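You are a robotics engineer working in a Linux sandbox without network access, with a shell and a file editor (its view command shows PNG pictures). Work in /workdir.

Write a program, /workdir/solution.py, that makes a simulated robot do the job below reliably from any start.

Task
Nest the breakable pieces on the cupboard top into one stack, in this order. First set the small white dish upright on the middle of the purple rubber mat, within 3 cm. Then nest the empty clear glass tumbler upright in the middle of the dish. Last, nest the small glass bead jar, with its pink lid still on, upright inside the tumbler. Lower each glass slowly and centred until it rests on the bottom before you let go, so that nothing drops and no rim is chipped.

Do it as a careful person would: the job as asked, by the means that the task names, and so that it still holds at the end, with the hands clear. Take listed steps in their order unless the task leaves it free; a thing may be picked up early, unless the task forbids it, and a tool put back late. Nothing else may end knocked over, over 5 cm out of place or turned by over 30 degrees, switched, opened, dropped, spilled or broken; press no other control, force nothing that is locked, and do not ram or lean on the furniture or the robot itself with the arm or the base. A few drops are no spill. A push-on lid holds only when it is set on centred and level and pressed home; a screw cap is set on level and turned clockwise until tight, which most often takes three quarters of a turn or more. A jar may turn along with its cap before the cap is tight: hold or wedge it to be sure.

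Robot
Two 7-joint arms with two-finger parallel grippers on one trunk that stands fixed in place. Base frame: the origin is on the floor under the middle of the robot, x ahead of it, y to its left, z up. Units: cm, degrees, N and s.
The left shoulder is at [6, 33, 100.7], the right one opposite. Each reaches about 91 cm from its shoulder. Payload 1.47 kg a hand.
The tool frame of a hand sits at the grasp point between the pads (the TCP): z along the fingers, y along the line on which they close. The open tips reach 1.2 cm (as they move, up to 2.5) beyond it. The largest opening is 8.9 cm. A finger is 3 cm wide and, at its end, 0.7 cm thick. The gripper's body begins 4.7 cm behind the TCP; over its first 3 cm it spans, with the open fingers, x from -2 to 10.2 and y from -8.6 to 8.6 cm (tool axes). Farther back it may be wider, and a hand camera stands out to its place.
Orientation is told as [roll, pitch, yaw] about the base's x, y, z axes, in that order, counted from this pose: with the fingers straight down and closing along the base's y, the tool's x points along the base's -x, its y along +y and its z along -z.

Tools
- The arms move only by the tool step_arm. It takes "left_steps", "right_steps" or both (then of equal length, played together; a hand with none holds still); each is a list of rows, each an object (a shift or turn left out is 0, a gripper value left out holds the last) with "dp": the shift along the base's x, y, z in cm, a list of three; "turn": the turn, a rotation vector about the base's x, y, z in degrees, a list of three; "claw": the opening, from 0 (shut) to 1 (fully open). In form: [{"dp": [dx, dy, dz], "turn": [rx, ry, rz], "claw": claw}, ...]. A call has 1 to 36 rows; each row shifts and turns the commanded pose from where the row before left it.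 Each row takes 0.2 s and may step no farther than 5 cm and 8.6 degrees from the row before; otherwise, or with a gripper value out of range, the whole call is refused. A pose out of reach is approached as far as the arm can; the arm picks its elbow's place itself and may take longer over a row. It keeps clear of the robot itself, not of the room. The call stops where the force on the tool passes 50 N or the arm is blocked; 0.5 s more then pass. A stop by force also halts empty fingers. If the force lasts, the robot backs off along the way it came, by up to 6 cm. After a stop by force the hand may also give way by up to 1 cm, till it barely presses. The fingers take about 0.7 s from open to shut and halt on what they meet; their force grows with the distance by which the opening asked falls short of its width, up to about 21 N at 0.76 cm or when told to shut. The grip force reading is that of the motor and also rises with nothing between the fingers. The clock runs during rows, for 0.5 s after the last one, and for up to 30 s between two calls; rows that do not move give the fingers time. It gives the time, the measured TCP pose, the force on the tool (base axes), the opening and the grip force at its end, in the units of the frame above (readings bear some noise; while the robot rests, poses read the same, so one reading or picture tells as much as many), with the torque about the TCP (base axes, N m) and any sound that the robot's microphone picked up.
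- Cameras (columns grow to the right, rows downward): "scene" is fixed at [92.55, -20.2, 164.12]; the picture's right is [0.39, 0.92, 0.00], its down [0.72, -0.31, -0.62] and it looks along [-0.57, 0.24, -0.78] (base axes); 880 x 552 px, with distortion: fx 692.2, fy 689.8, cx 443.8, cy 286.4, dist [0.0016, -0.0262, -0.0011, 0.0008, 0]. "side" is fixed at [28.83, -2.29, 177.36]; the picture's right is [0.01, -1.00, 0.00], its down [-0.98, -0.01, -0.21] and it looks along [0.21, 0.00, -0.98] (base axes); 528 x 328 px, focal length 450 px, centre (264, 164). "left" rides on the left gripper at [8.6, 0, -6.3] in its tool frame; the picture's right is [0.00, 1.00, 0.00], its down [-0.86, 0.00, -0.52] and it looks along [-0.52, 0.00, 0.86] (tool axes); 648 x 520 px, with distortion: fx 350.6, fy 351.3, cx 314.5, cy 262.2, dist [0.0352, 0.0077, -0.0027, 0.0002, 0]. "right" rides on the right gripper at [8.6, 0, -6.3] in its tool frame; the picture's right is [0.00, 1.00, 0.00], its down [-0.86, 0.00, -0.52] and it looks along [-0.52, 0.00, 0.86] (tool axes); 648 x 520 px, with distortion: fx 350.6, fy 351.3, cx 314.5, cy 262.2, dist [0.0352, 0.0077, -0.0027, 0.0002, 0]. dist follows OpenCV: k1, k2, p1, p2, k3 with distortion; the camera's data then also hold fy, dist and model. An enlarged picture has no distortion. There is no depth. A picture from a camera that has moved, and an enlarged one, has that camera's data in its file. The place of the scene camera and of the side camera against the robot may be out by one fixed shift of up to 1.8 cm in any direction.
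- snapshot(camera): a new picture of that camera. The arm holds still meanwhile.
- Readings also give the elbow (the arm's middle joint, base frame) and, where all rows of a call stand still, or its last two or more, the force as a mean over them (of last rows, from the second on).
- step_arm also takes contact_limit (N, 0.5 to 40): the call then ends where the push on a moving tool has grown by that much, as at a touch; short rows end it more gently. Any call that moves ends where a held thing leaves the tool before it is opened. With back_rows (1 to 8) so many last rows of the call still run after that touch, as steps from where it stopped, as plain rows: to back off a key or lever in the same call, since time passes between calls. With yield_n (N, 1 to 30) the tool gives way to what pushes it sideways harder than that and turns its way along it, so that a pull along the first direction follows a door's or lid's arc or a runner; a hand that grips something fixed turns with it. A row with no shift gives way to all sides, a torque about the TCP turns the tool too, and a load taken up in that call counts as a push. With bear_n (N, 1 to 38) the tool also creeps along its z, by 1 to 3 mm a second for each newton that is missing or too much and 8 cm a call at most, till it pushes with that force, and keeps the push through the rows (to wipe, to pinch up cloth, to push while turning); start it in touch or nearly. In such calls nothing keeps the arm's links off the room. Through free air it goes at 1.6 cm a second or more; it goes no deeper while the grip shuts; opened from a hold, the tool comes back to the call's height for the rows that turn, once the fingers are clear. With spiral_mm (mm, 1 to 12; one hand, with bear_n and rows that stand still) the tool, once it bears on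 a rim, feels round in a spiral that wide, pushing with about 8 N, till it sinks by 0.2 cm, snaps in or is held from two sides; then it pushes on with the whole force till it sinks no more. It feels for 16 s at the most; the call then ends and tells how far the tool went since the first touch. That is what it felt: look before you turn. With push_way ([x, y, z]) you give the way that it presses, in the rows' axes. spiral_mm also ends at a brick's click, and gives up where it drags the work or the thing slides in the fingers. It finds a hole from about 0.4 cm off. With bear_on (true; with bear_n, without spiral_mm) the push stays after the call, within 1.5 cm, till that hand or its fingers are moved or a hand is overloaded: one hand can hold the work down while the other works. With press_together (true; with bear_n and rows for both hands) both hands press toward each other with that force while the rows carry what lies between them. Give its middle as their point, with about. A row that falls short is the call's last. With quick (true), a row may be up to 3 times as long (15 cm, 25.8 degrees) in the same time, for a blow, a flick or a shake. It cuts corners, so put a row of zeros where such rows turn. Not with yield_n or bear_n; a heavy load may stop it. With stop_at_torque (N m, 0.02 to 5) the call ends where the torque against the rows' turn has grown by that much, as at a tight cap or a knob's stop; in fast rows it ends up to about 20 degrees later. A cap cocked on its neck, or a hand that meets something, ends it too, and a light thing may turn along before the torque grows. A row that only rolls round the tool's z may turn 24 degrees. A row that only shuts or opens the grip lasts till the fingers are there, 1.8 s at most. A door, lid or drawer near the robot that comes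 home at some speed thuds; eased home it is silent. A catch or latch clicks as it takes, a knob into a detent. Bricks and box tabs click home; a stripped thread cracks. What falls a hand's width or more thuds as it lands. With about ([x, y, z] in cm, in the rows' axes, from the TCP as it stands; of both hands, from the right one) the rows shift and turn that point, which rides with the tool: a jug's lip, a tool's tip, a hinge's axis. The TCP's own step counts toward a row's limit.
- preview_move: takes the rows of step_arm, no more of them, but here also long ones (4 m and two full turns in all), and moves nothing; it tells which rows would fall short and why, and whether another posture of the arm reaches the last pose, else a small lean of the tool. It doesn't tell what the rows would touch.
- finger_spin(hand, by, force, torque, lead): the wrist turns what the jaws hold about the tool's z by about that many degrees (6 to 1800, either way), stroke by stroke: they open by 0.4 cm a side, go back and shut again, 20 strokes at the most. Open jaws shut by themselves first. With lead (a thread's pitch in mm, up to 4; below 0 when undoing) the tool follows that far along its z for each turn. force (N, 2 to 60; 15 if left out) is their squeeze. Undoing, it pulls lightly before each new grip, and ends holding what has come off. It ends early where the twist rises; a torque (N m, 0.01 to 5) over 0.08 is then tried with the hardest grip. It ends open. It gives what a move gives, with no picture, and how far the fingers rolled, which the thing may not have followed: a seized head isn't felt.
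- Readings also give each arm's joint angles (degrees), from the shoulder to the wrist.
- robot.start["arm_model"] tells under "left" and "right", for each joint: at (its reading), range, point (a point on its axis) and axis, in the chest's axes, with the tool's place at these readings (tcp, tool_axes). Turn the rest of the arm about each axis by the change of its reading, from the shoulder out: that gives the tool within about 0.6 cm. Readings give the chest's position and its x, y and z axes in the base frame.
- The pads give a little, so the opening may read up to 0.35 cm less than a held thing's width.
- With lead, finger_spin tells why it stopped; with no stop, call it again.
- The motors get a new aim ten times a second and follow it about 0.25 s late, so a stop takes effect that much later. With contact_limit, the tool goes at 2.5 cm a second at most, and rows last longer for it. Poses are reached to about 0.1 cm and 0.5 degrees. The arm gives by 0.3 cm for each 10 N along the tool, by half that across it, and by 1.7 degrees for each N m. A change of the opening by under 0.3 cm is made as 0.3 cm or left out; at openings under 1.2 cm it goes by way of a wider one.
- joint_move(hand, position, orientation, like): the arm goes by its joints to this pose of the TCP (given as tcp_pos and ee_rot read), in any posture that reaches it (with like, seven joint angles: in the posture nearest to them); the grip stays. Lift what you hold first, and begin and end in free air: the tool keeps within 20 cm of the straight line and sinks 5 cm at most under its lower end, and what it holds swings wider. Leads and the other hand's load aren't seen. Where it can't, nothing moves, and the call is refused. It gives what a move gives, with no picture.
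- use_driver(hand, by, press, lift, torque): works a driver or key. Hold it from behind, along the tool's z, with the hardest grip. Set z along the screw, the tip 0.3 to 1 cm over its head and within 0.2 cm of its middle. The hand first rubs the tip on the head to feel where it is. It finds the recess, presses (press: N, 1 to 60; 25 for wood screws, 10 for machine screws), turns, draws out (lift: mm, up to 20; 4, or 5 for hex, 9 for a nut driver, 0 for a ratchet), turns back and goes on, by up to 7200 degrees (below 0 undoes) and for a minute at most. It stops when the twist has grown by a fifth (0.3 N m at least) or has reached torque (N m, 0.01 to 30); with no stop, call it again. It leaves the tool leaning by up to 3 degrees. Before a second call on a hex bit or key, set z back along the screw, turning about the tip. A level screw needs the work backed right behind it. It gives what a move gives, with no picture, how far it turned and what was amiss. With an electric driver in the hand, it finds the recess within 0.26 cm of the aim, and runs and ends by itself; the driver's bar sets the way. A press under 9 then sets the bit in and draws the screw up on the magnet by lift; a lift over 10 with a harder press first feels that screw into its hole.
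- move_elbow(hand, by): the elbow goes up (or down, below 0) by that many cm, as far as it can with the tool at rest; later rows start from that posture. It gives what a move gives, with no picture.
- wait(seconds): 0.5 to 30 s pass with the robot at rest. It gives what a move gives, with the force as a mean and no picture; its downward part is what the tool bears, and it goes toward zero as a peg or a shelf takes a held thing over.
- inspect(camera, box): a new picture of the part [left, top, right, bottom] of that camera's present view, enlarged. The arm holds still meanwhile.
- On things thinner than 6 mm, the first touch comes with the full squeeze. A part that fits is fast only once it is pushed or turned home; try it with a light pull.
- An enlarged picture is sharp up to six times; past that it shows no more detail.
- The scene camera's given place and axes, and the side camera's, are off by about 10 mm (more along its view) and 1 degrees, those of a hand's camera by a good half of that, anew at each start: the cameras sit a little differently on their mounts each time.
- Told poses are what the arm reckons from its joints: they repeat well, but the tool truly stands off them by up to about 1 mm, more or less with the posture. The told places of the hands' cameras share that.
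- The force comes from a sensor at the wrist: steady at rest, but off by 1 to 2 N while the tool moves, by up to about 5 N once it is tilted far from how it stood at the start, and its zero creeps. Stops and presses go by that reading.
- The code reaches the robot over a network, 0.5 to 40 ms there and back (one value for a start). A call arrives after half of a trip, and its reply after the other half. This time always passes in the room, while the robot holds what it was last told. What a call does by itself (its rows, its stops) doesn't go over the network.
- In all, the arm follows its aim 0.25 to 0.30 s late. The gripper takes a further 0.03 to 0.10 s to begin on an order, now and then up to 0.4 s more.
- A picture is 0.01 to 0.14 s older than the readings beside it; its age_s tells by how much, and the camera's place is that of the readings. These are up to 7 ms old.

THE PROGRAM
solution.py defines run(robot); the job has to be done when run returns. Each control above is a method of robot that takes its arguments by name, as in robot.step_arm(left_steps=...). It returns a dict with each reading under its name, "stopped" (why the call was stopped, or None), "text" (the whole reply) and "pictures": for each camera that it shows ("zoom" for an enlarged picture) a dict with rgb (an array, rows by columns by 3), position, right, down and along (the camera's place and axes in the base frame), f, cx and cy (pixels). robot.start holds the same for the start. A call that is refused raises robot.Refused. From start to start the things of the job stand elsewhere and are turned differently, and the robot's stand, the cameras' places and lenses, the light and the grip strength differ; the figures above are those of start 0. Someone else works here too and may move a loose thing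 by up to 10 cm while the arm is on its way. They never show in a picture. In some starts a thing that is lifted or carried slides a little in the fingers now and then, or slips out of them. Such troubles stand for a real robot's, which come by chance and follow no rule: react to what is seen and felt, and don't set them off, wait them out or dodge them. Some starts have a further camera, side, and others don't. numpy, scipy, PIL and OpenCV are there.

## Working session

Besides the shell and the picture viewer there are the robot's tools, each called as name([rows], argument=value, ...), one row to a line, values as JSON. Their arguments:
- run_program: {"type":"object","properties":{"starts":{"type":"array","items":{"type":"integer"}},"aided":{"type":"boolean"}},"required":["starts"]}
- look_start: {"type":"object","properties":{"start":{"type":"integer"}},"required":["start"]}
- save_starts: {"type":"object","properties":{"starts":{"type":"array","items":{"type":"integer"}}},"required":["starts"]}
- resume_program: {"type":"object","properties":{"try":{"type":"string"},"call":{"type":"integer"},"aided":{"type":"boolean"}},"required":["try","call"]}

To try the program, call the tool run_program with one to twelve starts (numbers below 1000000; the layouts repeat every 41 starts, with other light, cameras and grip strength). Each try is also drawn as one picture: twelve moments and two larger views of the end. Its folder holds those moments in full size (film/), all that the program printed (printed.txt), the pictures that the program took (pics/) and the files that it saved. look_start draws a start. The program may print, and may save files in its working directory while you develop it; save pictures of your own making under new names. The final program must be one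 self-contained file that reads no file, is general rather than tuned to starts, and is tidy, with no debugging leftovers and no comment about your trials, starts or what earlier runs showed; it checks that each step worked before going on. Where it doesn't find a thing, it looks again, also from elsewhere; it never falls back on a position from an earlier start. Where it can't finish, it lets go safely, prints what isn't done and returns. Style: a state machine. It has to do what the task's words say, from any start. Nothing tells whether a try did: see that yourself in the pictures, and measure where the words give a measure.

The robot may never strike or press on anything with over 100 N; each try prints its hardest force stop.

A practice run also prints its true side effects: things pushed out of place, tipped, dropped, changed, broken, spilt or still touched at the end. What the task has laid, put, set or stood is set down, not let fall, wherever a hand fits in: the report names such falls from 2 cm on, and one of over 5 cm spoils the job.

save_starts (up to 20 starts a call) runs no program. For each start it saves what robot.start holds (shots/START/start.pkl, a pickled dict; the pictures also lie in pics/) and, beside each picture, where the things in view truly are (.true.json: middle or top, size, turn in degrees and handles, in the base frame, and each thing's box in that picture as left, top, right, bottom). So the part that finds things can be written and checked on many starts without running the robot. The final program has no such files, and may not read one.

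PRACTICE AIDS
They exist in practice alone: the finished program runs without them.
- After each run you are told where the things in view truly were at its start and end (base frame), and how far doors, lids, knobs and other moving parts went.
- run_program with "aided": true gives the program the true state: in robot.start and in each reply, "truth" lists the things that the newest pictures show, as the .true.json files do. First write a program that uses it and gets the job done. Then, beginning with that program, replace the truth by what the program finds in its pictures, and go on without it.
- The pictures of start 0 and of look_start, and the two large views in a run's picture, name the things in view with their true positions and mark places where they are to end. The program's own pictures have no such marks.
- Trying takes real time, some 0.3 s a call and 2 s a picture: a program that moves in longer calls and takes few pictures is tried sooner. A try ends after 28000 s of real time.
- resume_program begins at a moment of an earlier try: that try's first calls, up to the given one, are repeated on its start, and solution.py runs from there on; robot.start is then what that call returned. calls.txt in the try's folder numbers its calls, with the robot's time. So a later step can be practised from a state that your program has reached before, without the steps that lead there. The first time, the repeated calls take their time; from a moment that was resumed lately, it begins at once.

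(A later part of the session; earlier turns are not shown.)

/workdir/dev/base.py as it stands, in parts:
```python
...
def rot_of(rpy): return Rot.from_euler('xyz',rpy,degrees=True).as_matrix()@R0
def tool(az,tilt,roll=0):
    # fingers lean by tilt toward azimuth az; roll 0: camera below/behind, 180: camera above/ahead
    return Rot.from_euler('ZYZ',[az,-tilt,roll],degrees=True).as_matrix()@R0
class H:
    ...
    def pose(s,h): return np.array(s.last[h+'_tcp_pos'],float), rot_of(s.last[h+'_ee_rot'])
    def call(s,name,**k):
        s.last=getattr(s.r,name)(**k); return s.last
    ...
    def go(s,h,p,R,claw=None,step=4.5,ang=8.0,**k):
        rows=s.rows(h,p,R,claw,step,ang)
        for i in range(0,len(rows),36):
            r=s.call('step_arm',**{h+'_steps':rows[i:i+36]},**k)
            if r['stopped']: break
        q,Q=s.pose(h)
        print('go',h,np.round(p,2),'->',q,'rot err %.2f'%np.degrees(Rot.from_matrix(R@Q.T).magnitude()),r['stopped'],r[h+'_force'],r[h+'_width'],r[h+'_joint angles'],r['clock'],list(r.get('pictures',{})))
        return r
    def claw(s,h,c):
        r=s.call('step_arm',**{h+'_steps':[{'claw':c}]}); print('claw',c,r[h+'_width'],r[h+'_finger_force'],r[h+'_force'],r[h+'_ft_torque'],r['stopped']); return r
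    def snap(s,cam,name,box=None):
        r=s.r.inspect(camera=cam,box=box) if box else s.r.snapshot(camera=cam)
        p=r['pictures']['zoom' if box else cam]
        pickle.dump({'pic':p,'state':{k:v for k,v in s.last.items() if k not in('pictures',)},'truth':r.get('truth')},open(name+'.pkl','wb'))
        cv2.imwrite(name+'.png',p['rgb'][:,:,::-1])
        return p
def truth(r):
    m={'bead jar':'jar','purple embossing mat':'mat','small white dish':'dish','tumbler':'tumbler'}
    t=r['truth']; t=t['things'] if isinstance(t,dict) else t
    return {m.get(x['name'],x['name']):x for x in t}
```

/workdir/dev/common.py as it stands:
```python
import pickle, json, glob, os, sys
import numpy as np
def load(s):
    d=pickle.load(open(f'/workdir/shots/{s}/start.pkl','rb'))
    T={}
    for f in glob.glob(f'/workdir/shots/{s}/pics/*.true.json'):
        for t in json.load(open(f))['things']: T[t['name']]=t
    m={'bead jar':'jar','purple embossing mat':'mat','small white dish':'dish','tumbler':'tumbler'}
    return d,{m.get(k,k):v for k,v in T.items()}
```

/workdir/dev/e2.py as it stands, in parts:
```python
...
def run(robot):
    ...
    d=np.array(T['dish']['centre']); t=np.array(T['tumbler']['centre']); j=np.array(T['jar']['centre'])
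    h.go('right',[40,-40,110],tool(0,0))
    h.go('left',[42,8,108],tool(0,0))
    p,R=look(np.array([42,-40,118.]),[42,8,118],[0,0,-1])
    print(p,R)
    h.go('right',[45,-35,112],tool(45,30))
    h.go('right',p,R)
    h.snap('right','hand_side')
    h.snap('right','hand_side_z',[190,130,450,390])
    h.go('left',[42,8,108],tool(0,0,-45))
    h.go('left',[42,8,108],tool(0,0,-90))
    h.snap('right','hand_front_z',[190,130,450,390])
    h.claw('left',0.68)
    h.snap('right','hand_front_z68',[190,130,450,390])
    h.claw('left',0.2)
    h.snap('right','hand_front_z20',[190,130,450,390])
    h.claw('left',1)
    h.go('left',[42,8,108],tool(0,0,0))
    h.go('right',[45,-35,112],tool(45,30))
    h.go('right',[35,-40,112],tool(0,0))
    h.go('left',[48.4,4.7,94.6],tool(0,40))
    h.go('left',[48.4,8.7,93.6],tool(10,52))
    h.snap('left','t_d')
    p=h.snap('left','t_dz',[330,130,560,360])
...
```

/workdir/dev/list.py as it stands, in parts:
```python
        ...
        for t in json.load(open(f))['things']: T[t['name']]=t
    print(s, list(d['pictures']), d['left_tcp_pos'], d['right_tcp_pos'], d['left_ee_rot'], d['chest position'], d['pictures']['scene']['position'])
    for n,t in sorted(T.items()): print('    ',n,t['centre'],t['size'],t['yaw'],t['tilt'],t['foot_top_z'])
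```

View /workdir/dev/m.png

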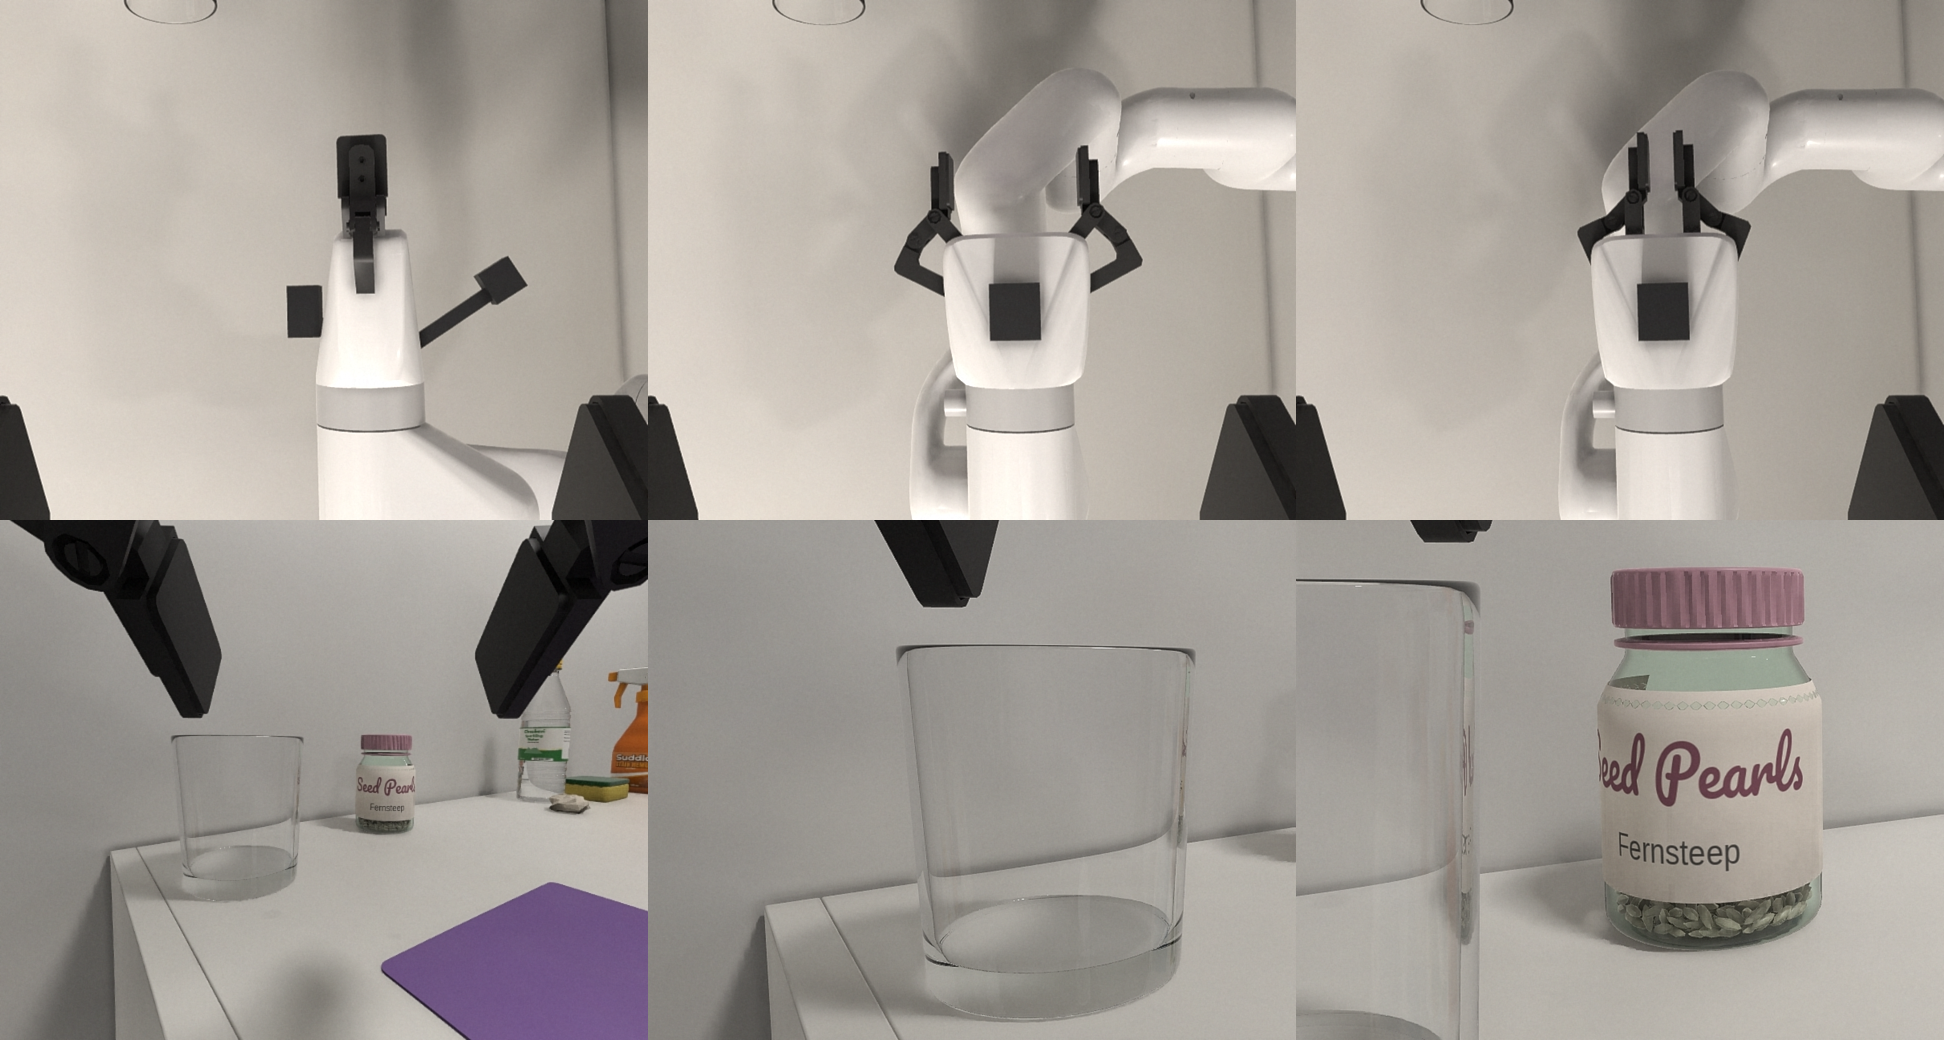

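```bash
cd /workdir/runs/005_start0; cat > /workdir/dev/grid.py <<'E'
import pickle,cv2,numpy as np,sys
sys.path.insert(0,'/workdir/dev')
from base import *
def proj(p,X):
    d=X-p['position']; z=d@p['along']
    return np.stack([p['cx']+p['f']*(d@p['right'])/z,p['cy']+p.get('fy',p['f'])*(d@p['down'])/z],-1)
def rect(name,O,U,V,ur,vr,s=25):
    D=pickle.load(open(name+'.pkl','rb')); p=D['pic']
    u=np.arange(ur[0],ur[1],1/s); v=np.arange(vr[1],vr[0],-1/s)
    X=O+u[None,:,None]*U+v[:,None,None]*V
    q=proj(p,X).astype(np.float32)
    im=cv2.remap(p['rgb'][:,:,::-1],q[...,0],q[...,1],cv2.INTER_LINEAR)
    o=im.copy()
    for a in range(int(ur[0]),int(ur[1])+1):
        x=int(round((a-ur[0])*s)); cv2.line(o,(x,0),(x,9999),(0,0,255) if a%5==0 else (255,100,0),1)
        if a%5==0: cv2.putText(im,str(a),(x,12),0,.5,(0,0,255),2)
    for a in range(int(vr[0]),int(vr[1])+1):
        y=int(round((vr[1]-a)*s)); cv2.line(o,(0,y),(9999,y),(0,0,255) if a%5==0 else (255,100,0),1)
        if a%5==0: cv2.putText(im,str(a),(0,y),0,.5,(0,0,255),2)
    return cv2.addWeighted(im,.75,o,.25,0)
ims=[]
for n,ax in [('hand_side_z',0),('hand_front_z',1),('hand_front_z68',1),('hand_front_z20',1)]:
    st=pickle.load(open(n+'.pkl','rb'))['state']; R=rot_of(st['left_ee_rot'])
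    ims.append(rect(n,np.array(st['left_tcp_pos']),R[:,ax],R[:,2],(-8,12) if ax==0 else (-10,10),(-22,4),24))
top=np.hstack(ims)
ims=[]
for n,c in [('t_dz',[58.4,16.7,82]),('j_dz',[73.7,7.8,82])]:
    p=pickle.load(open(n+'.pkl','rb'))['pic']; d=np.array(c)-p['position']; d[2]=0; d/=np.linalg.norm(d); print(p['position'])
    ims.append(rect(n,np.array(c,float),np.cross(d,[0,0,1]),np.array([0,0,1.]),(-6,6),(-1,11),53.333))
p=pickle.load(open('../004_start0/dish_cz.pkl','rb'))['pic'];print(p['position'])
ims.append(rect('../004_start0/dish_cz',np.array([53.9,-21.5,82]),np.array([0,-1.,0]),np.array([0,0,1.]),(-6,6),(-4,8),53.333))
b=np.hstack(ims); b=cv2.resize(b,(top.shape[1],b.shape[0]))
cv2.imwrite('/workdir/dev/m.png',np.vstack([top,b]))
E
python3 /workdir/dev/grid.py
```

```text
[38.3   6.89 90.59]
[52.3  -3.64 90.68]
[ 35.22 -21.44  93.96]
```

View /workdir/dev/m.png

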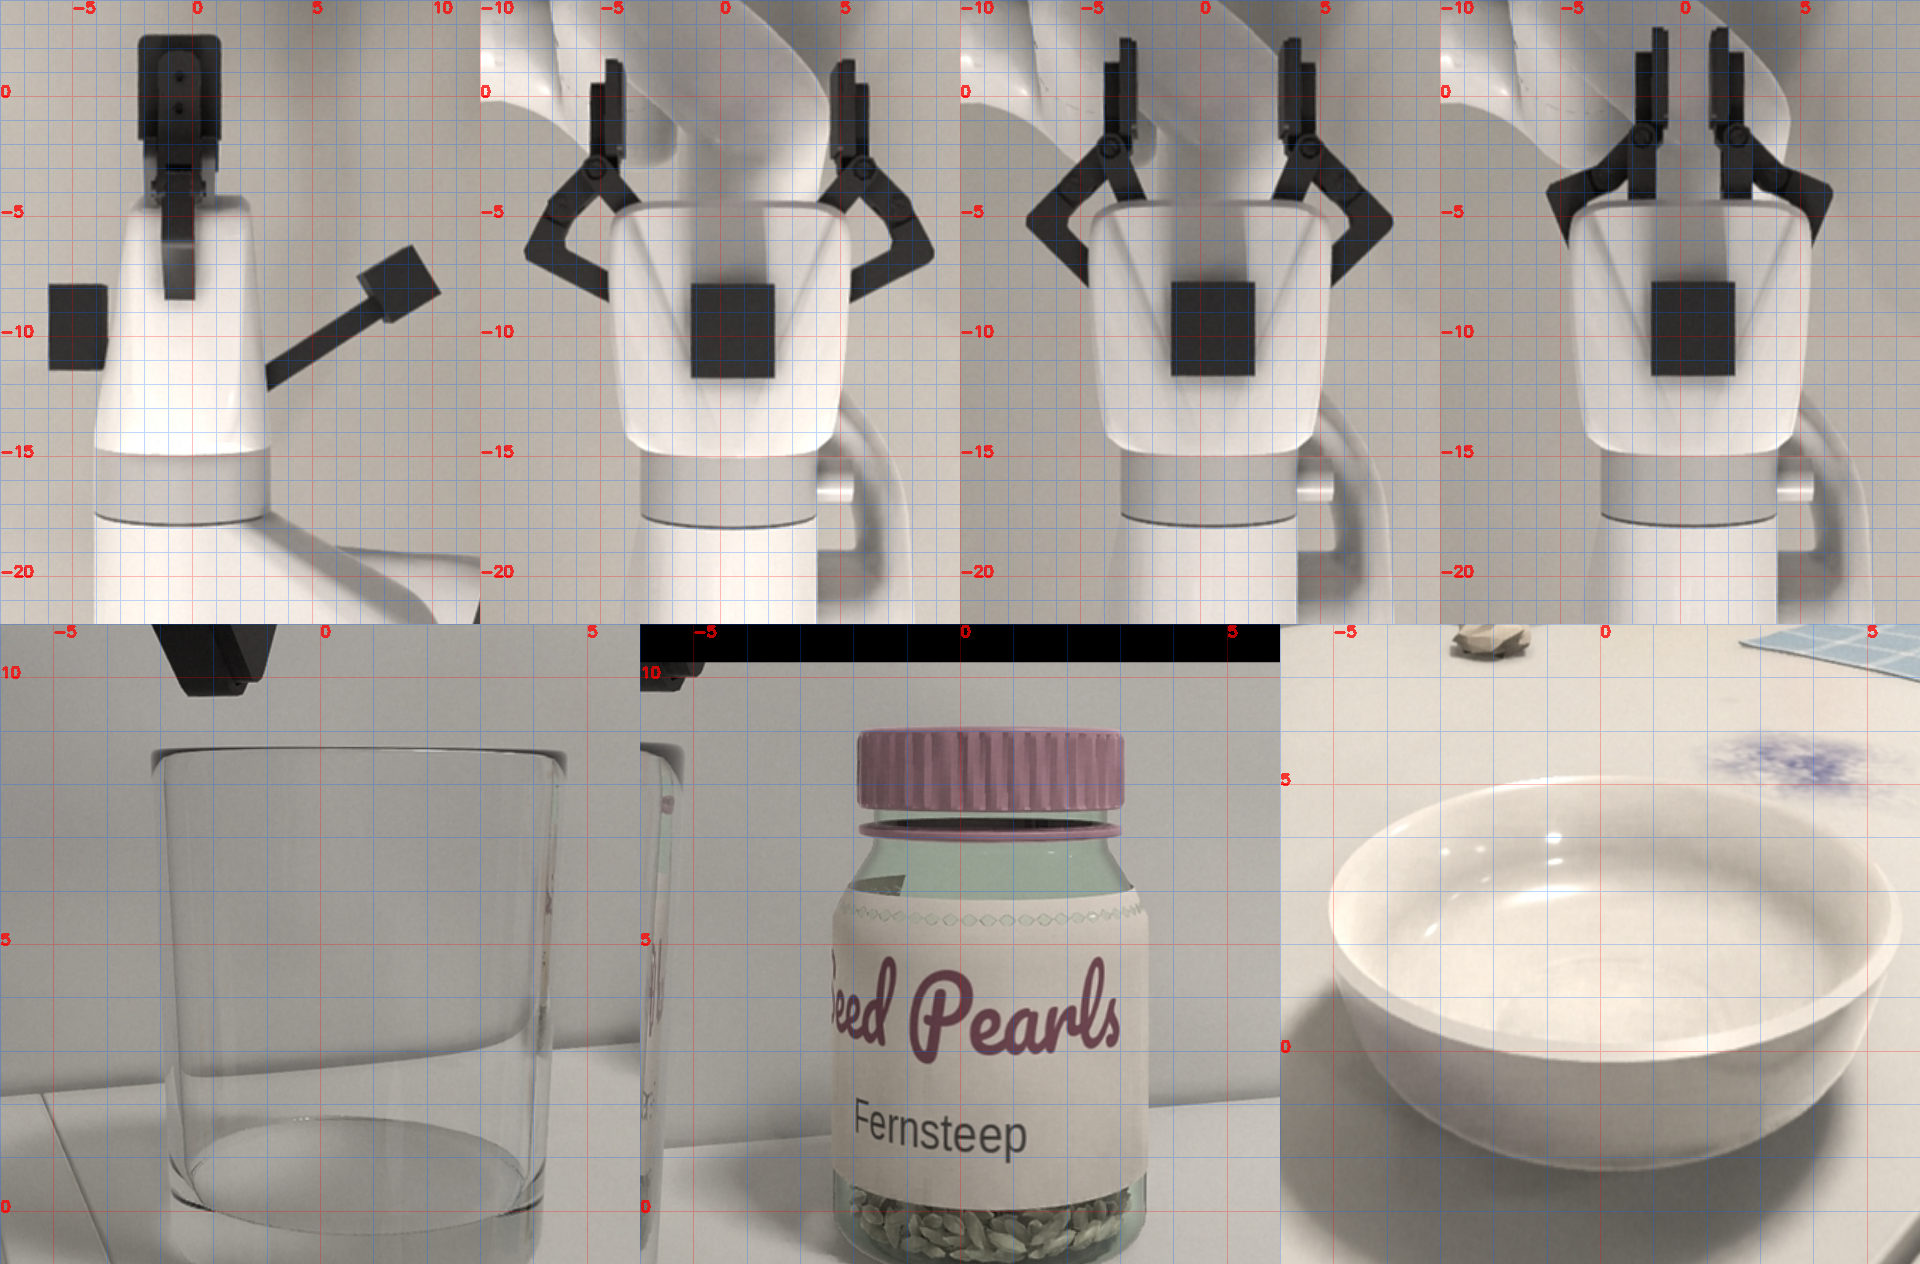

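```bash
cd /workdir/dev; cat > kin.py <<'E'
from base import *
from common import load
class Kin:
    def __init__(s,start,h):
        m=start['arm_model'][h]; C=np.array(start['chest axes']).T; o=np.array(start['chest position'])
        s.at=np.radians(m['at']); s.P=np.array(m['point'])@C.T+o; s.A=np.array(m['axis'])@C.T
        s.A/=np.linalg.norm(s.A,axis=1)[:,None]
        s.t=C@np.array(m['tcp'])+o; s.R=C@np.array(m['tool_axes']).T
    def fk(s,q):
        R=np.eye(3); t=np.zeros(3); P=[];A=[]
        for i in range(7):
            P.append(R@s.P[i]+t); A.append(R@s.A[i])
            Ri=Rot.from_rotvec(s.A[i]*(q[i]-s.at[i])).as_matrix()
            t=t+R@(s.P[i]-Ri@s.P[i]); R=R@Ri
        return R@s.t+t,R@s.R,np.array(P),np.array(A)
    def track(s,q,p1,R1,n=30,W=None,q_rest=None,k=0):
        p0,Ra,_,_=s.fk(q); rv=Rot.from_matrix(R1@Ra.T).as_rotvec()
        for i in list(range(1,n+1))+[n]*3:
            p=p0+(p1-p0)*i/n; Rt=Rot.from_rotvec(rv*i/n).as_matrix()@Ra
            a,b,P,A=s.fk(q); J=np.vstack([np.cross(A,a-P).T/100,A.T])
            e=np.r_[(p-a)/100,Rot.from_matrix(Rt@b.T).as_rotvec()]
            Ji=np.linalg.pinv(J); q=q+Ji@e
            if k: q=q+k*(np.eye(7)-Ji@J)@(q_rest-q)
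        return q
if __name__=='__main__':
    np.set_printoptions(precision=1,suppress=True)
    d,T=load(0)
    for h,seq in [('right',[([53.9,-21.5,105.8],tool(0,0),[68.6, 4.6, -57.5, 99.1, 4.0, 78.5, -169.7]),([53.9,-21.5,93.8],tool(0,0),[68.4, 10.7, -57.8, 114.5, 10.4, 60.3, -174.1]),([45.9,-21.5,93.8],tool(0,35),[48.8, -28.4, -33.6, 155.8, -63.7, 25.8, -112.8]),([34,-25,115],tool(0,0),[61.7, -40.0, -26.6, 115.9, -17.0, 100.1, -142.5])]),
      ('left',[([48.4,16.7,106.6],tool(0,0),[44.4, -5.3, -22.1, 106.2, -2.1, 78.8, -157.1]),([48.4,16.7,96.6],tool(0,30),[36.4, -18.7, -12.7, 145.5, -33.9, 28.7, -130.1]),([48.4,4.7,94.6],tool(0,40),[34.1, -4.7, 4.2, 136.4, -58.6, 27.6, -93.0])])]:
        K=Kin(d,h); q=K.at.copy()
        for p,R,ref in seq:
            q=K.track(q,np.array(p,float),R); print(h,np.degrees(q),ref, K.fk(np.radians(ref))[0]-p); q=np.radians(ref)
        a,b,P,A=K.fk(np.zeros(7)); print(a,b,P,A,sep='\n')
    for s in range(0,41,3):
        d,T=load(s); print(s,d['left_joint angles'],d['right_joint angles'], d['left_ee_rot'],d['right_ee_rot'])
E
python3 kin.py
```

```text
right [  70.6    4.9  -59.6   99.     4.3   78.6 -169.8] [68.6, 4.6, -57.5, 99.1, 4.0, 78.5, -169.7] [-0.  -0.1 -0.1]
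right [  66.9   10.4  -56.2  114.6   10.    60.  -173.9] [68.4, 10.7, -57.8, 114.5, 10.4, 60.3, -174.1] [-0.1  0.   0.1]
right [  48.2  -28.3  -33.   155.7  -62.9   25.7 -113.2] [48.8, -28.4, -33.6, 155.8, -63.7, 25.8, -112.8] [-0.   0.  -0.1]
right [  62.   -39.9  -26.9  115.8  -17.2  100.4 -142.4] [61.7, -40.0, -26.6, 115.9, -17.0, 100.1, -142.5] [0.  0.1 0.1]
[ -4.1 -33.  188.9]
[[-1.  0.  0.]
 [-0. -1.  0.]
 [ 0.  0.  1.]]
[[  6.  -33.  100.7]
 [  6.  -33.  100.7]
 [  6.  -33.  130. ]
 [ 11.2 -33.  130. ]
 [  3.5 -33.  164.3]
 [  3.5 -33.  164.3]
 [ -4.1 -33.  174. ]]
[[ 0.  0.  1.]
 [-0.  1.  0.]
 [-0. -0.  1.]
 [-0.  1. -0.]
 [-0.  0.  1.]
 [-0.  1. -0.]
 [ 0.  0.  1.]]
left [  45.1   -5.3  -22.8  106.1   -2.1   78.8 -157.3] [44.4, -5.3, -22.1, 106.2, -2.1, 78.8, -157.1] [-0.  -0.  -0.1]
left [  36.8  -18.4  -13.1  145.4  -33.9   28.6 -130.1] [36.4, -18.7, -12.7, 145.5, -33.9, 28.7, -130.1] [-0.1  0.   0.1]
left [ 35.   -4.8   3.1 136.7 -59.2  27.3 -92.7] [34.1, -4.7, 4.2, 136.4, -58.6, 27.6, -93.0] [ 0. -0.  0.]
[ -4.1  33.  188.9]
[[-1.  0. -0.]
 [-0. -1. -0.]
 [-0. -0.  1.]]
[[  6.   33.  100.7]
 [  6.   33.  100.7]
 [  6.   33.  130. ]
 [ 11.2  33.  130. ]
 [  3.5  33.  164.3]
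 [  3.5  33.  164.3]
 [ -4.1  33.  174. ]]
[[ 0.  0. -1.]
 [-0.  1.  0.]
 [ 0. -0. -1.]
 [-0.  1.  0.]
 [ 0.  0. -1.]
 [-0.  1.  0.]
 [ 0.  0. -1.]]
0 [49.4, -17.7, -12.8, 97.4, -4.0, 99.8, -143.4] [70.9, -31.5, -27.5, 104.1, -14.4, 104.0, -136.6] [0.1, 0.0, 0.1] [0.0, 0.0, 0.1]
3 [57.5, -30.9, -20.4, 113.4, -10.4, 95.6, -141.1] [61.9, -20.0, -22.3, 94.0, -7.7, 104.5, -141.1] [-0.1, -0.1, 0.1] [0.0, 0.0, 0.0]
6 [45.4, -20.7, -11.4, 96.1, -4.1, 104.2, -146.3] [58.5, -18.3, -19.4, 99.7, -6.0, 97.6, -140.7] [0.0, 0.0, 0.0] [0.0, 0.0, 0.0]
9 [66.9, -21.9, -25.6, 100.8, -9.4, 99.0, -138.5] [61.9, -21.6, -22.1, 100.9, -8.1, 99.1, -140.2] [0.0, 0.0, 0.0] [0.1, 0.0, 0.1]
12 [43.2, -16.3, -6.5, 107.4, -1.8, 88.7, -142.9] [68.5, -27.0, -26.1, 98.7, -12.0, 105.5, -138.5] [-0.1, 0.0, 0.1] [0.0, -0.1, 0.1]
15 [59.5, -19.1, -20.7, 92.2, -6.9, 105.7, -142.0] [54.3, -14.2, -16.1, 91.2, -4.0, 102.4, -142.2] [0.0, 0.0, 0.1] [0.0, 0.0, 0.0]
18 [30.1, -4.3, 8.8, 81.7, 0.7, 102.5, -140.9] [68.7, -31.6, -25.7, 100.1, -13.9, 108.4, -138.0] [0.0, 0.0, 0.0] [0.0, 0.0, 0.0]
21 [57.7, -24.1, -19.9, 95.6, -8.4, 107.0, -143.0] [-32.7, 9.6, -5.4, 78.7, 0.9, 91.8, 142.0] [0.0, 0.0, 0.0] [0.0, 0.0, 0.0]
24 [68.0, -23.4, -26.2, 92.1, -10.7, 108.7, -139.8] [-37.9, -13.3, -2.3, 101.9, -0.5, 91.4, 139.9] [0.0, 0.0, 0.0] [0.0, 0.0, 0.0]
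27 [78.1, -39.4, -32.0, 116.0, -19.9, 98.3, -130.8] [41.4, -9.4, -5.0, 84.4, -0.8, 105.1, -143.7] [0.0, 0.0, -0.1] [0.0, 0.0, 0.0]
30 [46.8, -26.6, -12.7, 115.0, -5.7, 91.0, -144.7] [16.2, 3.9, 13.8, 84.2, -1.0, 92.0, -150.1] [0.0, 0.0, 0.0] [0.0, -0.1, 0.0]
33 [29.3, -0.8, 10.5, 73.2, 0.1, 107.5, -140.1] [-19.3, -14.9, -27.5, 100.2, -6.8, 93.0, 133.6] [0.0, 0.0, 0.0] [0.0, 0.0, 0.0]
36 [72.3, -28.5, -28.4, 101.9, -13.5, 103.2, -136.4] [65.6, -28.3, -25.1, 109.4, -11.7, 96.5, -138.1] [-0.1, 0.0, -0.1] [0.0, 0.0, 0.0]
39 [55.1, -20.0, -18.1, 92.4, -6.3, 106.5, -143.6] [63.4, -26.6, -23.8, 111.5, -10.4, 93.0, -138.6] [-0.1, 0.0, 0.2] [0.0, 0.0, 0.0]
```

```bash
cd /workdir/dev; cat > vis0.py <<'E'
from base import *
from common import load
def proj(p,X):
    d=X-p['position']; z=d@p['along']; x=(d@p['right'])/z; y=(d@p['down'])/z
    k1,k2,p1,p2,k3=p.get('dist',np.zeros(5)); r=x*x+y*y; g=1+r*(k1+r*(k2+r*k3))
    u=p['cx']+p['f']*(x*g+2*p1*x*y+p2*(r+2*x*x)); v=p['cy']+p.get('fy',p['f'])*(y*g+p1*(r+2*y*y)+2*p2*x*y)
    bad=(z<1)|(r>2)
    return np.stack([np.where(bad,-9,u),np.where(bad,-9,v)],-1)
if __name__=='__main__':
  rows=[]
  for s in [1,8,14,29]:
    d,T=load(s); ims=[]
    x=np.arange(130,10,-.25); y=np.arange(60,-80,-.25) 
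    X=np.stack(np.broadcast_arrays(x[:,None],y[None,:],82.),-1)
    for c in ['scene','side','left','right']:
        p=d['pictures'][c]; q=proj(p,X).astype(np.float32)
        ims.append(cv2.remap(p['rgb'][:,:,::-1],q[...,0],q[...,1],cv2.INTER_LINEAR))
    rows.append(np.hstack(ims))
  cv2.imwrite('m.png',cv2.resize(np.vstack(rows),None,fx=.8,fy=.8,interpolation=cv2.INTER_AREA))
E
python3 vis0.py
```

```text
(no output)
```

View /workdir/dev/m.png

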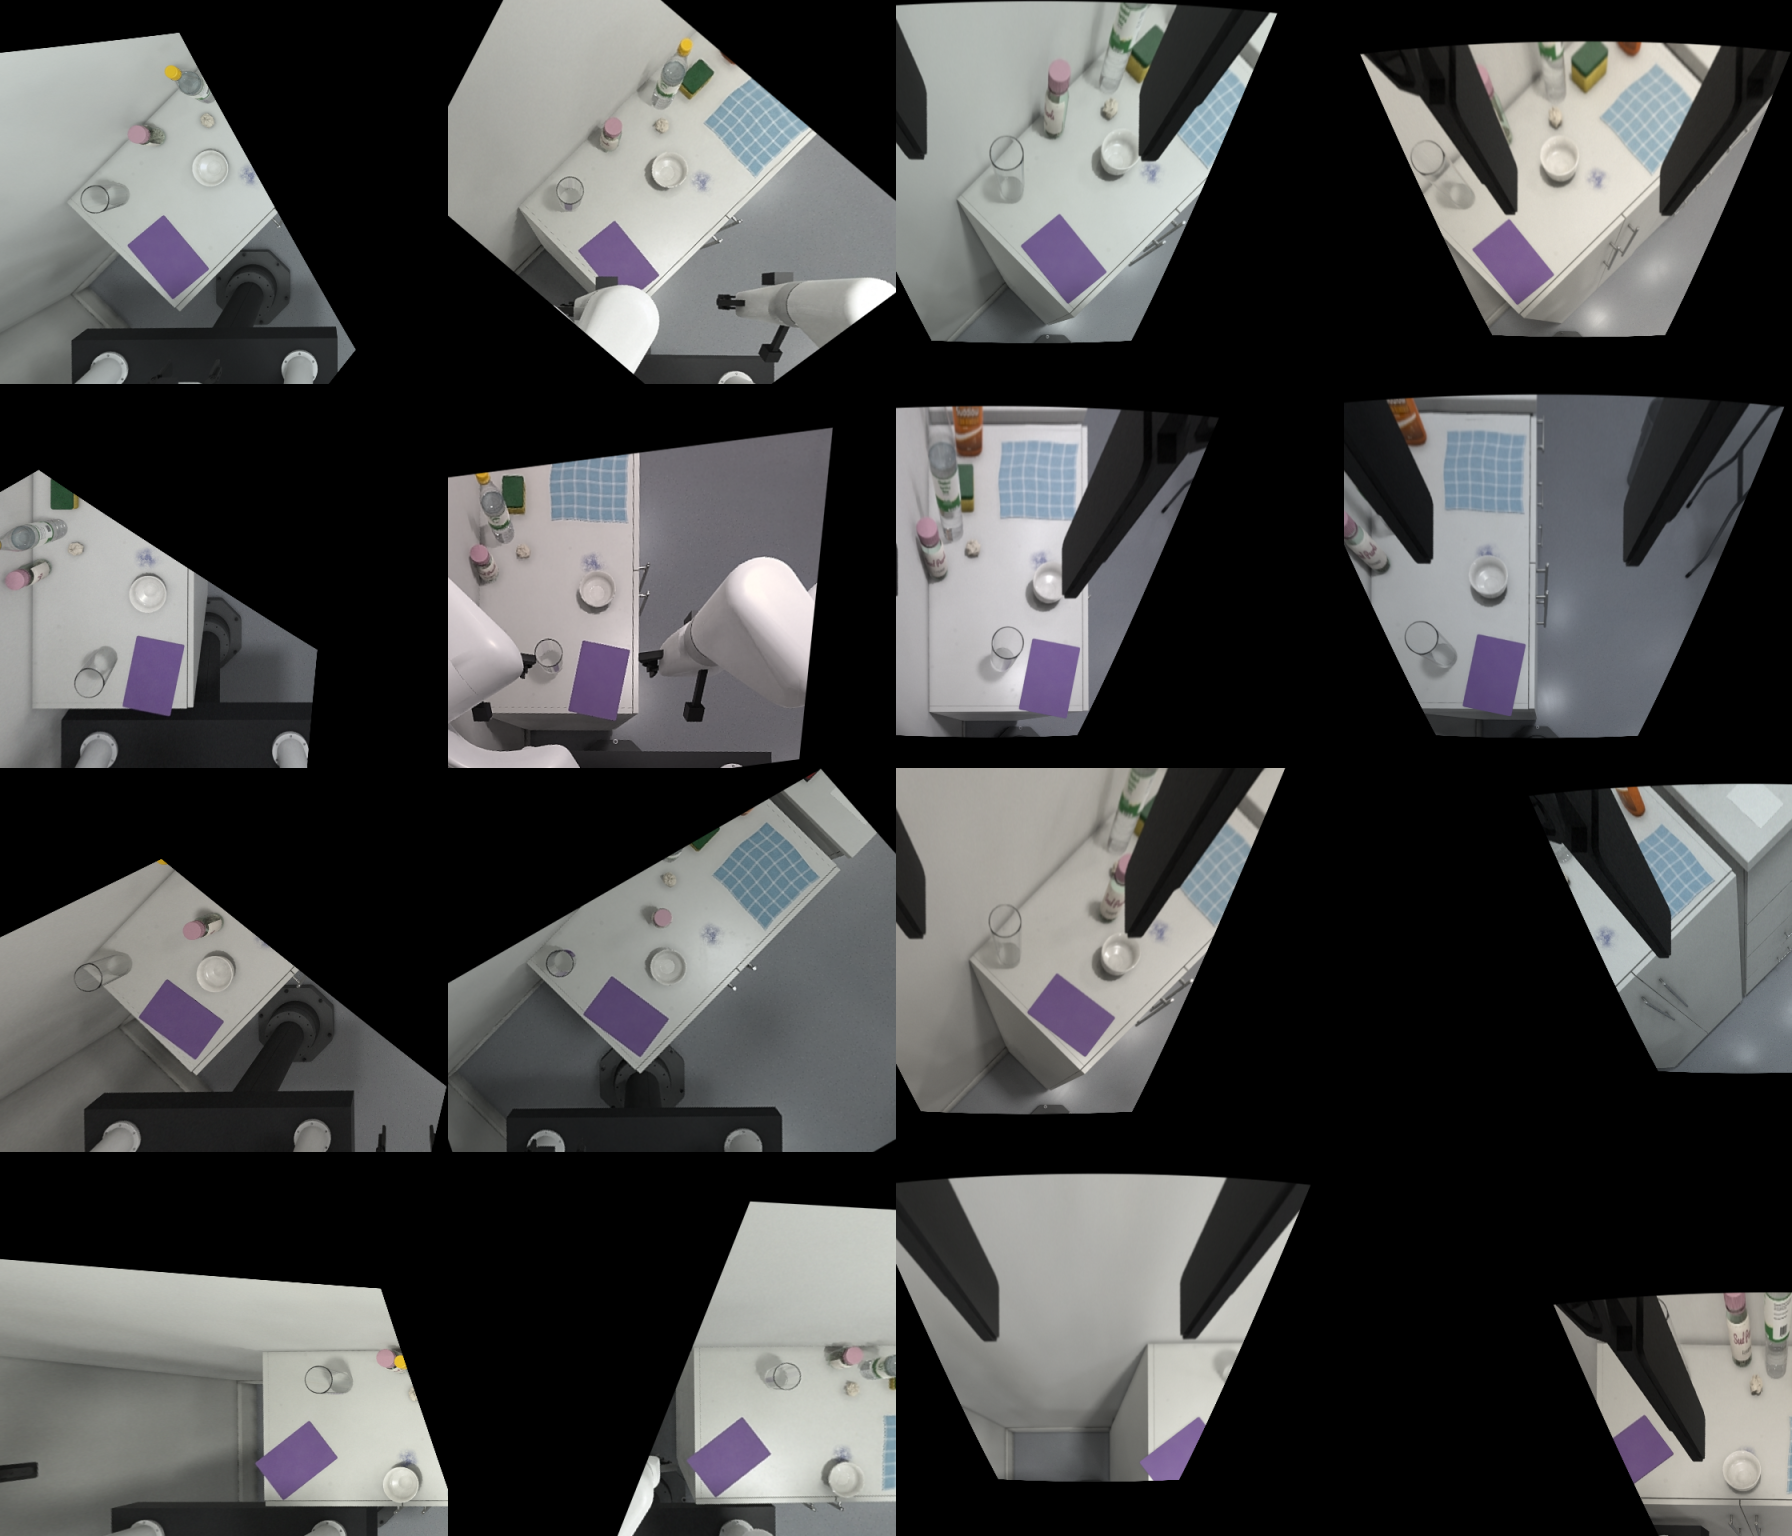

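```bash
cd /workdir; cat > dev/e3.py <<'E'
def run(robot):
    h=H(robot)
    def TT(): return truth(robot.snapshot(camera='scene'))
    def show(tag):
        T=TT(); print(tag,{k:(v['centre'],v['tilt'],v['foot_top_z']) for k,v in T.items() if k in('dish','tumbler','jar','bead jar lid')}); return T
    def weigh(a):
        r=h.call('wait',seconds=0.6); print('  wait',r[a+'_force'],r[a+'_ft_torque'],r[a+'_width'],r[a+'_finger_force'],r[a+'_tcp_pos'])
    T=show('start')
    m=np.array(T['mat']['centre'])
    r=h.call('joint_move',hand='right',position=[42,-33,112],orientation=[0,20,180],like=[0,-10,0,110,0,60,0]); print(r['text'])
    r=h.call('joint_move',hand='left',position=[36,20,112],orientation=[0,20,160],like=[20,-10,0,110,0,60,0]); print(r['left_joint angles'],r['clock'])
    # dish
    d=np.array(T['dish']['centre']); az=np.degrees(np.arctan2(d[1]+33,d[0]-6))
    h.go('right',[d[0]-5,d[1],100],tool(az,25,180)); h.snap('right','d1')
    T=show('x'); d=np.array(T['dish']['centre'])
    u=np.array([np.cos(np.radians(az)),np.sin(np.radians(az)),0])
    R=tool(az,20,90); tip=np.array([d[0],d[1],85.6])-5.2*u+R[:,2]*2.0; p=tip-2.5*R[:,2]
    h.go('right',p-6*R[:,2],R,claw=0.35); h.snap('right','d2')
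    h.go('right',p,R,step=.5,contact_limit=4); weigh('right')
    h.claw('right',0); weigh('right'); show('gripped'); h.snap('right','d3')
    h.go('right',p+[0,0,3],R,step=.5); weigh('right'); show('lifted'); h.snap('right','d4')
    az2=np.degrees(np.arctan2(m[1]+33,m[0]-6)); Z=Rot.from_euler('z',az2-az,degrees=True).as_matrix()
    off=Z@(p-[d[0],d[1],82]); R2=Z@R; p2=np.array([m[0],m[1],82.1])+off
    h.go('right',p+[0,0,12],R,step=2)
    h.go('right',p2+[0,0,12],R2,step=3); h.snap('right','d5')
    h.go('right',p2+[0,0,1],R2,step=2); weigh('right'); show('above')
    h.go('right',p2-[0,0,.6],R2,step=.1,contact_limit=2.5); weigh('right'); show('down')
    h.claw('right',.35); weigh('right'); show('open')
    h.go('right',p2-8*R2[:,2],R2,step=2)
    h.go('right',[42,-33,112],tool(0,20,180),claw=1)
    # tumbler
    T=show('x'); t=np.array(T['tumbler']['centre']); az=np.degrees(np.arctan2(t[1]-33,t[0]-6))
    h.go('left',[t[0]-5,t[1],105],tool(az,25,180)); h.snap('left','t1')
    T=show('x'); t=np.array(T['tumbler']['centre'])
    R=tool(az,0,180+30); p=np.array([t[0],t[1],89.3])
    h.go('left',p+[0,0,6],R); h.snap('left','t2')
    h.go('left',p,R,step=.5,contact_limit=4); weigh('left'); h.snap('left','t3')
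    h.claw('left',.75); weigh('left'); show('gripped')
    h.go('left',p+[0,0,6],R,step=.5); weigh('left'); show('lifted'); h.snap('left','t4')
    T=TT(); d=np.array(T['dish']['centre']); t=np.array(T['tumbler']['centre']); off=h.pose('left')[0]-t
    p2=np.array([d[0]+off[0],d[1]+off[1],89.3])
    h.go('left',p2+[0,0,6],R,step=3); h.snap('left','t5')
    h.go('left',p2+[0,0,1.8],R,step=1); weigh('left'); show('above')
    h.go('left',p2,R,step=.1,contact_limit=2.5); weigh('left'); show('down')
    h.claw('left',1); weigh('left'); show('open')
    h.go('left',p2+[0,0,8],R,step=1); h.snap('left','t6')
    h.go('left',[36,20,112],tool(-20,20,180))
    # jar
    T=show('x'); j=np.array(T['jar']['centre']); az=np.degrees(np.arctan2(j[1]+33,j[0]-6))
    h.go('right',[j[0]-5,j[1]-3,105],tool(az,25,180)); h.snap('right','j1')
    T=show('x'); j=np.array(T['jar']['centre'])
    R=tool(az,0,180); p=np.array([j[0],j[1],91.6-1.25+2.2])
    h.go('right',p+[0,0,4],R,claw=.8); h.snap('right','j2')
    h.go('right',p,R,step=.5,contact_limit=4); weigh('right'); h.snap('right','j3')
    h.claw('right',.4); weigh('right'); show('gripped')
    h.go('right',p+[0,0,12],R,step=1); weigh('right'); show('lifted'); h.snap('right','j4')
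    T=TT(); t=np.array(T['tumbler']['centre']); j=np.array(T['jar']['centre']); off=h.pose('right')[0]-j
    p2=np.array([t[0]+off[0],t[1]+off[1],p[2]])
    h.go('right',p2+[0,0,12],R,step=3); h.snap('right','j5')
    h.go('right',p2+[0,0,3],R,step=.5,contact_limit=2.5); weigh('right'); show('above'); h.snap('right','j6')
    h.go('right',p2+[0,0,1],R,step=.1,contact_limit=2.5); weigh('right'); show('down')
    h.claw('right',.8); weigh('right'); show('open')
    h.go('right',p2+[0,0,12],R,step=1); h.snap('right','j7')
    h.go('right',[42,-33,112],tool(0,20,180),claw=1); show('end')
E
cat dev/base.py dev/e3.py > solution.py
```

```text
(no output)
```

run_program(starts=[32], aided=true)

```text
start 32: the program ran to its end; ended at 102 s after 96 calls; force stops 0; side effects: none; picture: runs/006_start32/film.png
truly, at the start (base frame, cm): small white dish middle [63.6, -24.1, 83.8], turned -48.0 degrees; purple embossing mat middle [45.2, 7.0, 82.1], turned 155.0 degrees; tumbler middle [63.1, 18.0, 86.6], turned 75.0 degrees; bead jar middle [62.7, -3.0, 86.6], turned -6.0 degrees; bead jar lid middle [62.6, -3.0, 90.9], turned -6.0 degrees
truly, at the end (base frame, cm): small white dish middle [45.2, 7.0, 83.9], turned -10.0 degrees; purple embossing mat middle [45.2, 7.0, 82.1], turned 155.0 degrees; tumbler middle [45.2, 7.0, 87.9], turned 75.0 degrees; bead jar middle [45.1, 7.1, 89.1], turned -5.0 degrees; bead jar lid middle [45.1, 7.2, 93.4], turned -5.0 degrees
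truly, parts that move: left paper cupboard door turns from 0 (shut) to 108 (open) degrees: 0 at the start, 0 to 0 on the way, 0 at the end
.2, 92.6]), 'jar': ([62.7, -3.0, 86.6], 0, [82.0, 91.3]), 'bead jar lid': ([62.7, -3.0, 90.9], 0, [90.1, 91.6])}
go right [ 62.7   -3.   104.55] -> [ 62.66  -3.04 104.49] rot err 0.25 None [0.1, 0.2, -1.1] 5.03 [28.0, 39.5, -0.3, 48.0, 0.1, 92.7, -0.2] 82.4 []
  wait [0.3, 0.0, -0.9] [0.0, 0.04, 0.0] 5.03 28.2 [62.67, -3.04, 104.54]
lifted {'dish': ([45.2, 7.0, 83.9], 0, [82.1, 85.8]), 'tumbler': ([45.2, 7.0, 87.9], 1, [83.2, 92.6]), 'jar': ([62.7, -3.0, 98.8], 0, [94.2, 103.5]), 'bead jar lid': ([62.6, -3.0, 103.1], 0, [102.3, 103.8])}
go right [ 45.17   6.96 104.55] -> [ 45.17   6.96 104.53] rot err 0.25 None [0.5, 0.1, -1.2] 5.03 [41.6, 16.4, 5.0, 83.3, -1.7, 80.3, 18.7] 85.7 []
go right [45.17  6.96 95.55] -> [45.16  7.01 95.53] rot err 0.15 None [0.2, 0.2, -0.7] 5.03 [41.1, 17.8, 5.3, 96.1, -1.9, 66.1, 18.9] 89.9 []
  wait [0.2, 0.1, -0.8] [-0.01, 0.03, 0.0] 5.03 28.2 [45.15, 7.01, 95.51]
above {'dish': ([45.2, 7.0, 83.9], 0, [82.1, 85.8]), 'tumbler': ([45.2, 7.0, 87.9], 1, [83.2, 92.6]), 'jar': ([45.1, 7.1, 89.8], 0, [85.1, 94.5]), 'bead jar lid': ([45.1, 7.1, 94.0], 0, [93.3, 94.8])}
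go right [45.17  6.96 93.55] -> [45.17  7.03 94.87] rot err 0.43 stopped in row 11 (right hand): the force on the tool changed by as much as was asked; the commanded pose now lies on the row's line, as far along as the tool got [0.3, -0.2, 0.6] 5.03 [41.2, 18.1, 5.2, 96.8, -2.0, 65.2, 19.4] 93.8 []
  wait [0.4, 0.0, 0.4] [-0.04, 0.02, 0.0] 5.03 28.2 [45.2, 6.98, 94.88]
down {'dish': ([45.2, 7.0, 83.9], 0, [82.1, 85.8]), 'tumbler': ([45.2, 6.9, 87.9], 1, [83.3, 92.6]), 'jar': ([45.2, 7.1, 89.2], 0, [84.5, 93.8]), 'bead jar lid': ([45.2, 7.0, 93.4], 0, [92.7, 94.2])}
claw 0.8 7.18 0.0 [0.3, 0.1, 0.1] [-0.01, 0.06, 0.0] None
  wait [0.1, 0.3, 0.2] [-0.04, 0.03, 0.0] 7.18 0.1 [45.2, 6.97, 94.89]
open {'dish': ([45.2, 7.0, 83.9], 0, [82.1, 85.8]), 'tumbler': ([45.2, 7.0, 87.9], 1, [83.2, 92.6]), 'jar': ([45.1, 7.1, 89.1], 1, [84.4, 93.8]), 'bead jar lid': ([45.1, 7.2, 93.4], 1, [92.6, 94.2])}
go right [ 45.17   6.96 104.55] -> [ 45.16   6.97 104.52] rot err 0.31 None [0.1, -0.1, 0.2] 7.18 [40.9, 16.3, 5.8, 83.5, -1.9, 80.1, 18.8] 99.6 []
go right [ 42 -33 112] -> [ 41.95 -33.01 112.08] rot err 0.53 None [0.2, 0.5, 0.0] 8.85 [20.8, -40.5, -14.2, 131.7, -12.5, 68.1, 11.2] 102.3 []
end {'dish': ([45.2, 7.0, 83.9], 0, [82.1, 85.8]), 'tumbler': ([45.2, 7.0, 87.9], 1, [83.2, 92.6]), 'jar': ([45.1, 7.1, 89.1], 1, [84.4, 93.8]), 'bead jar lid': ([45.1, 7.2, 93.4], 1, [92.6, 94.2])}
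```

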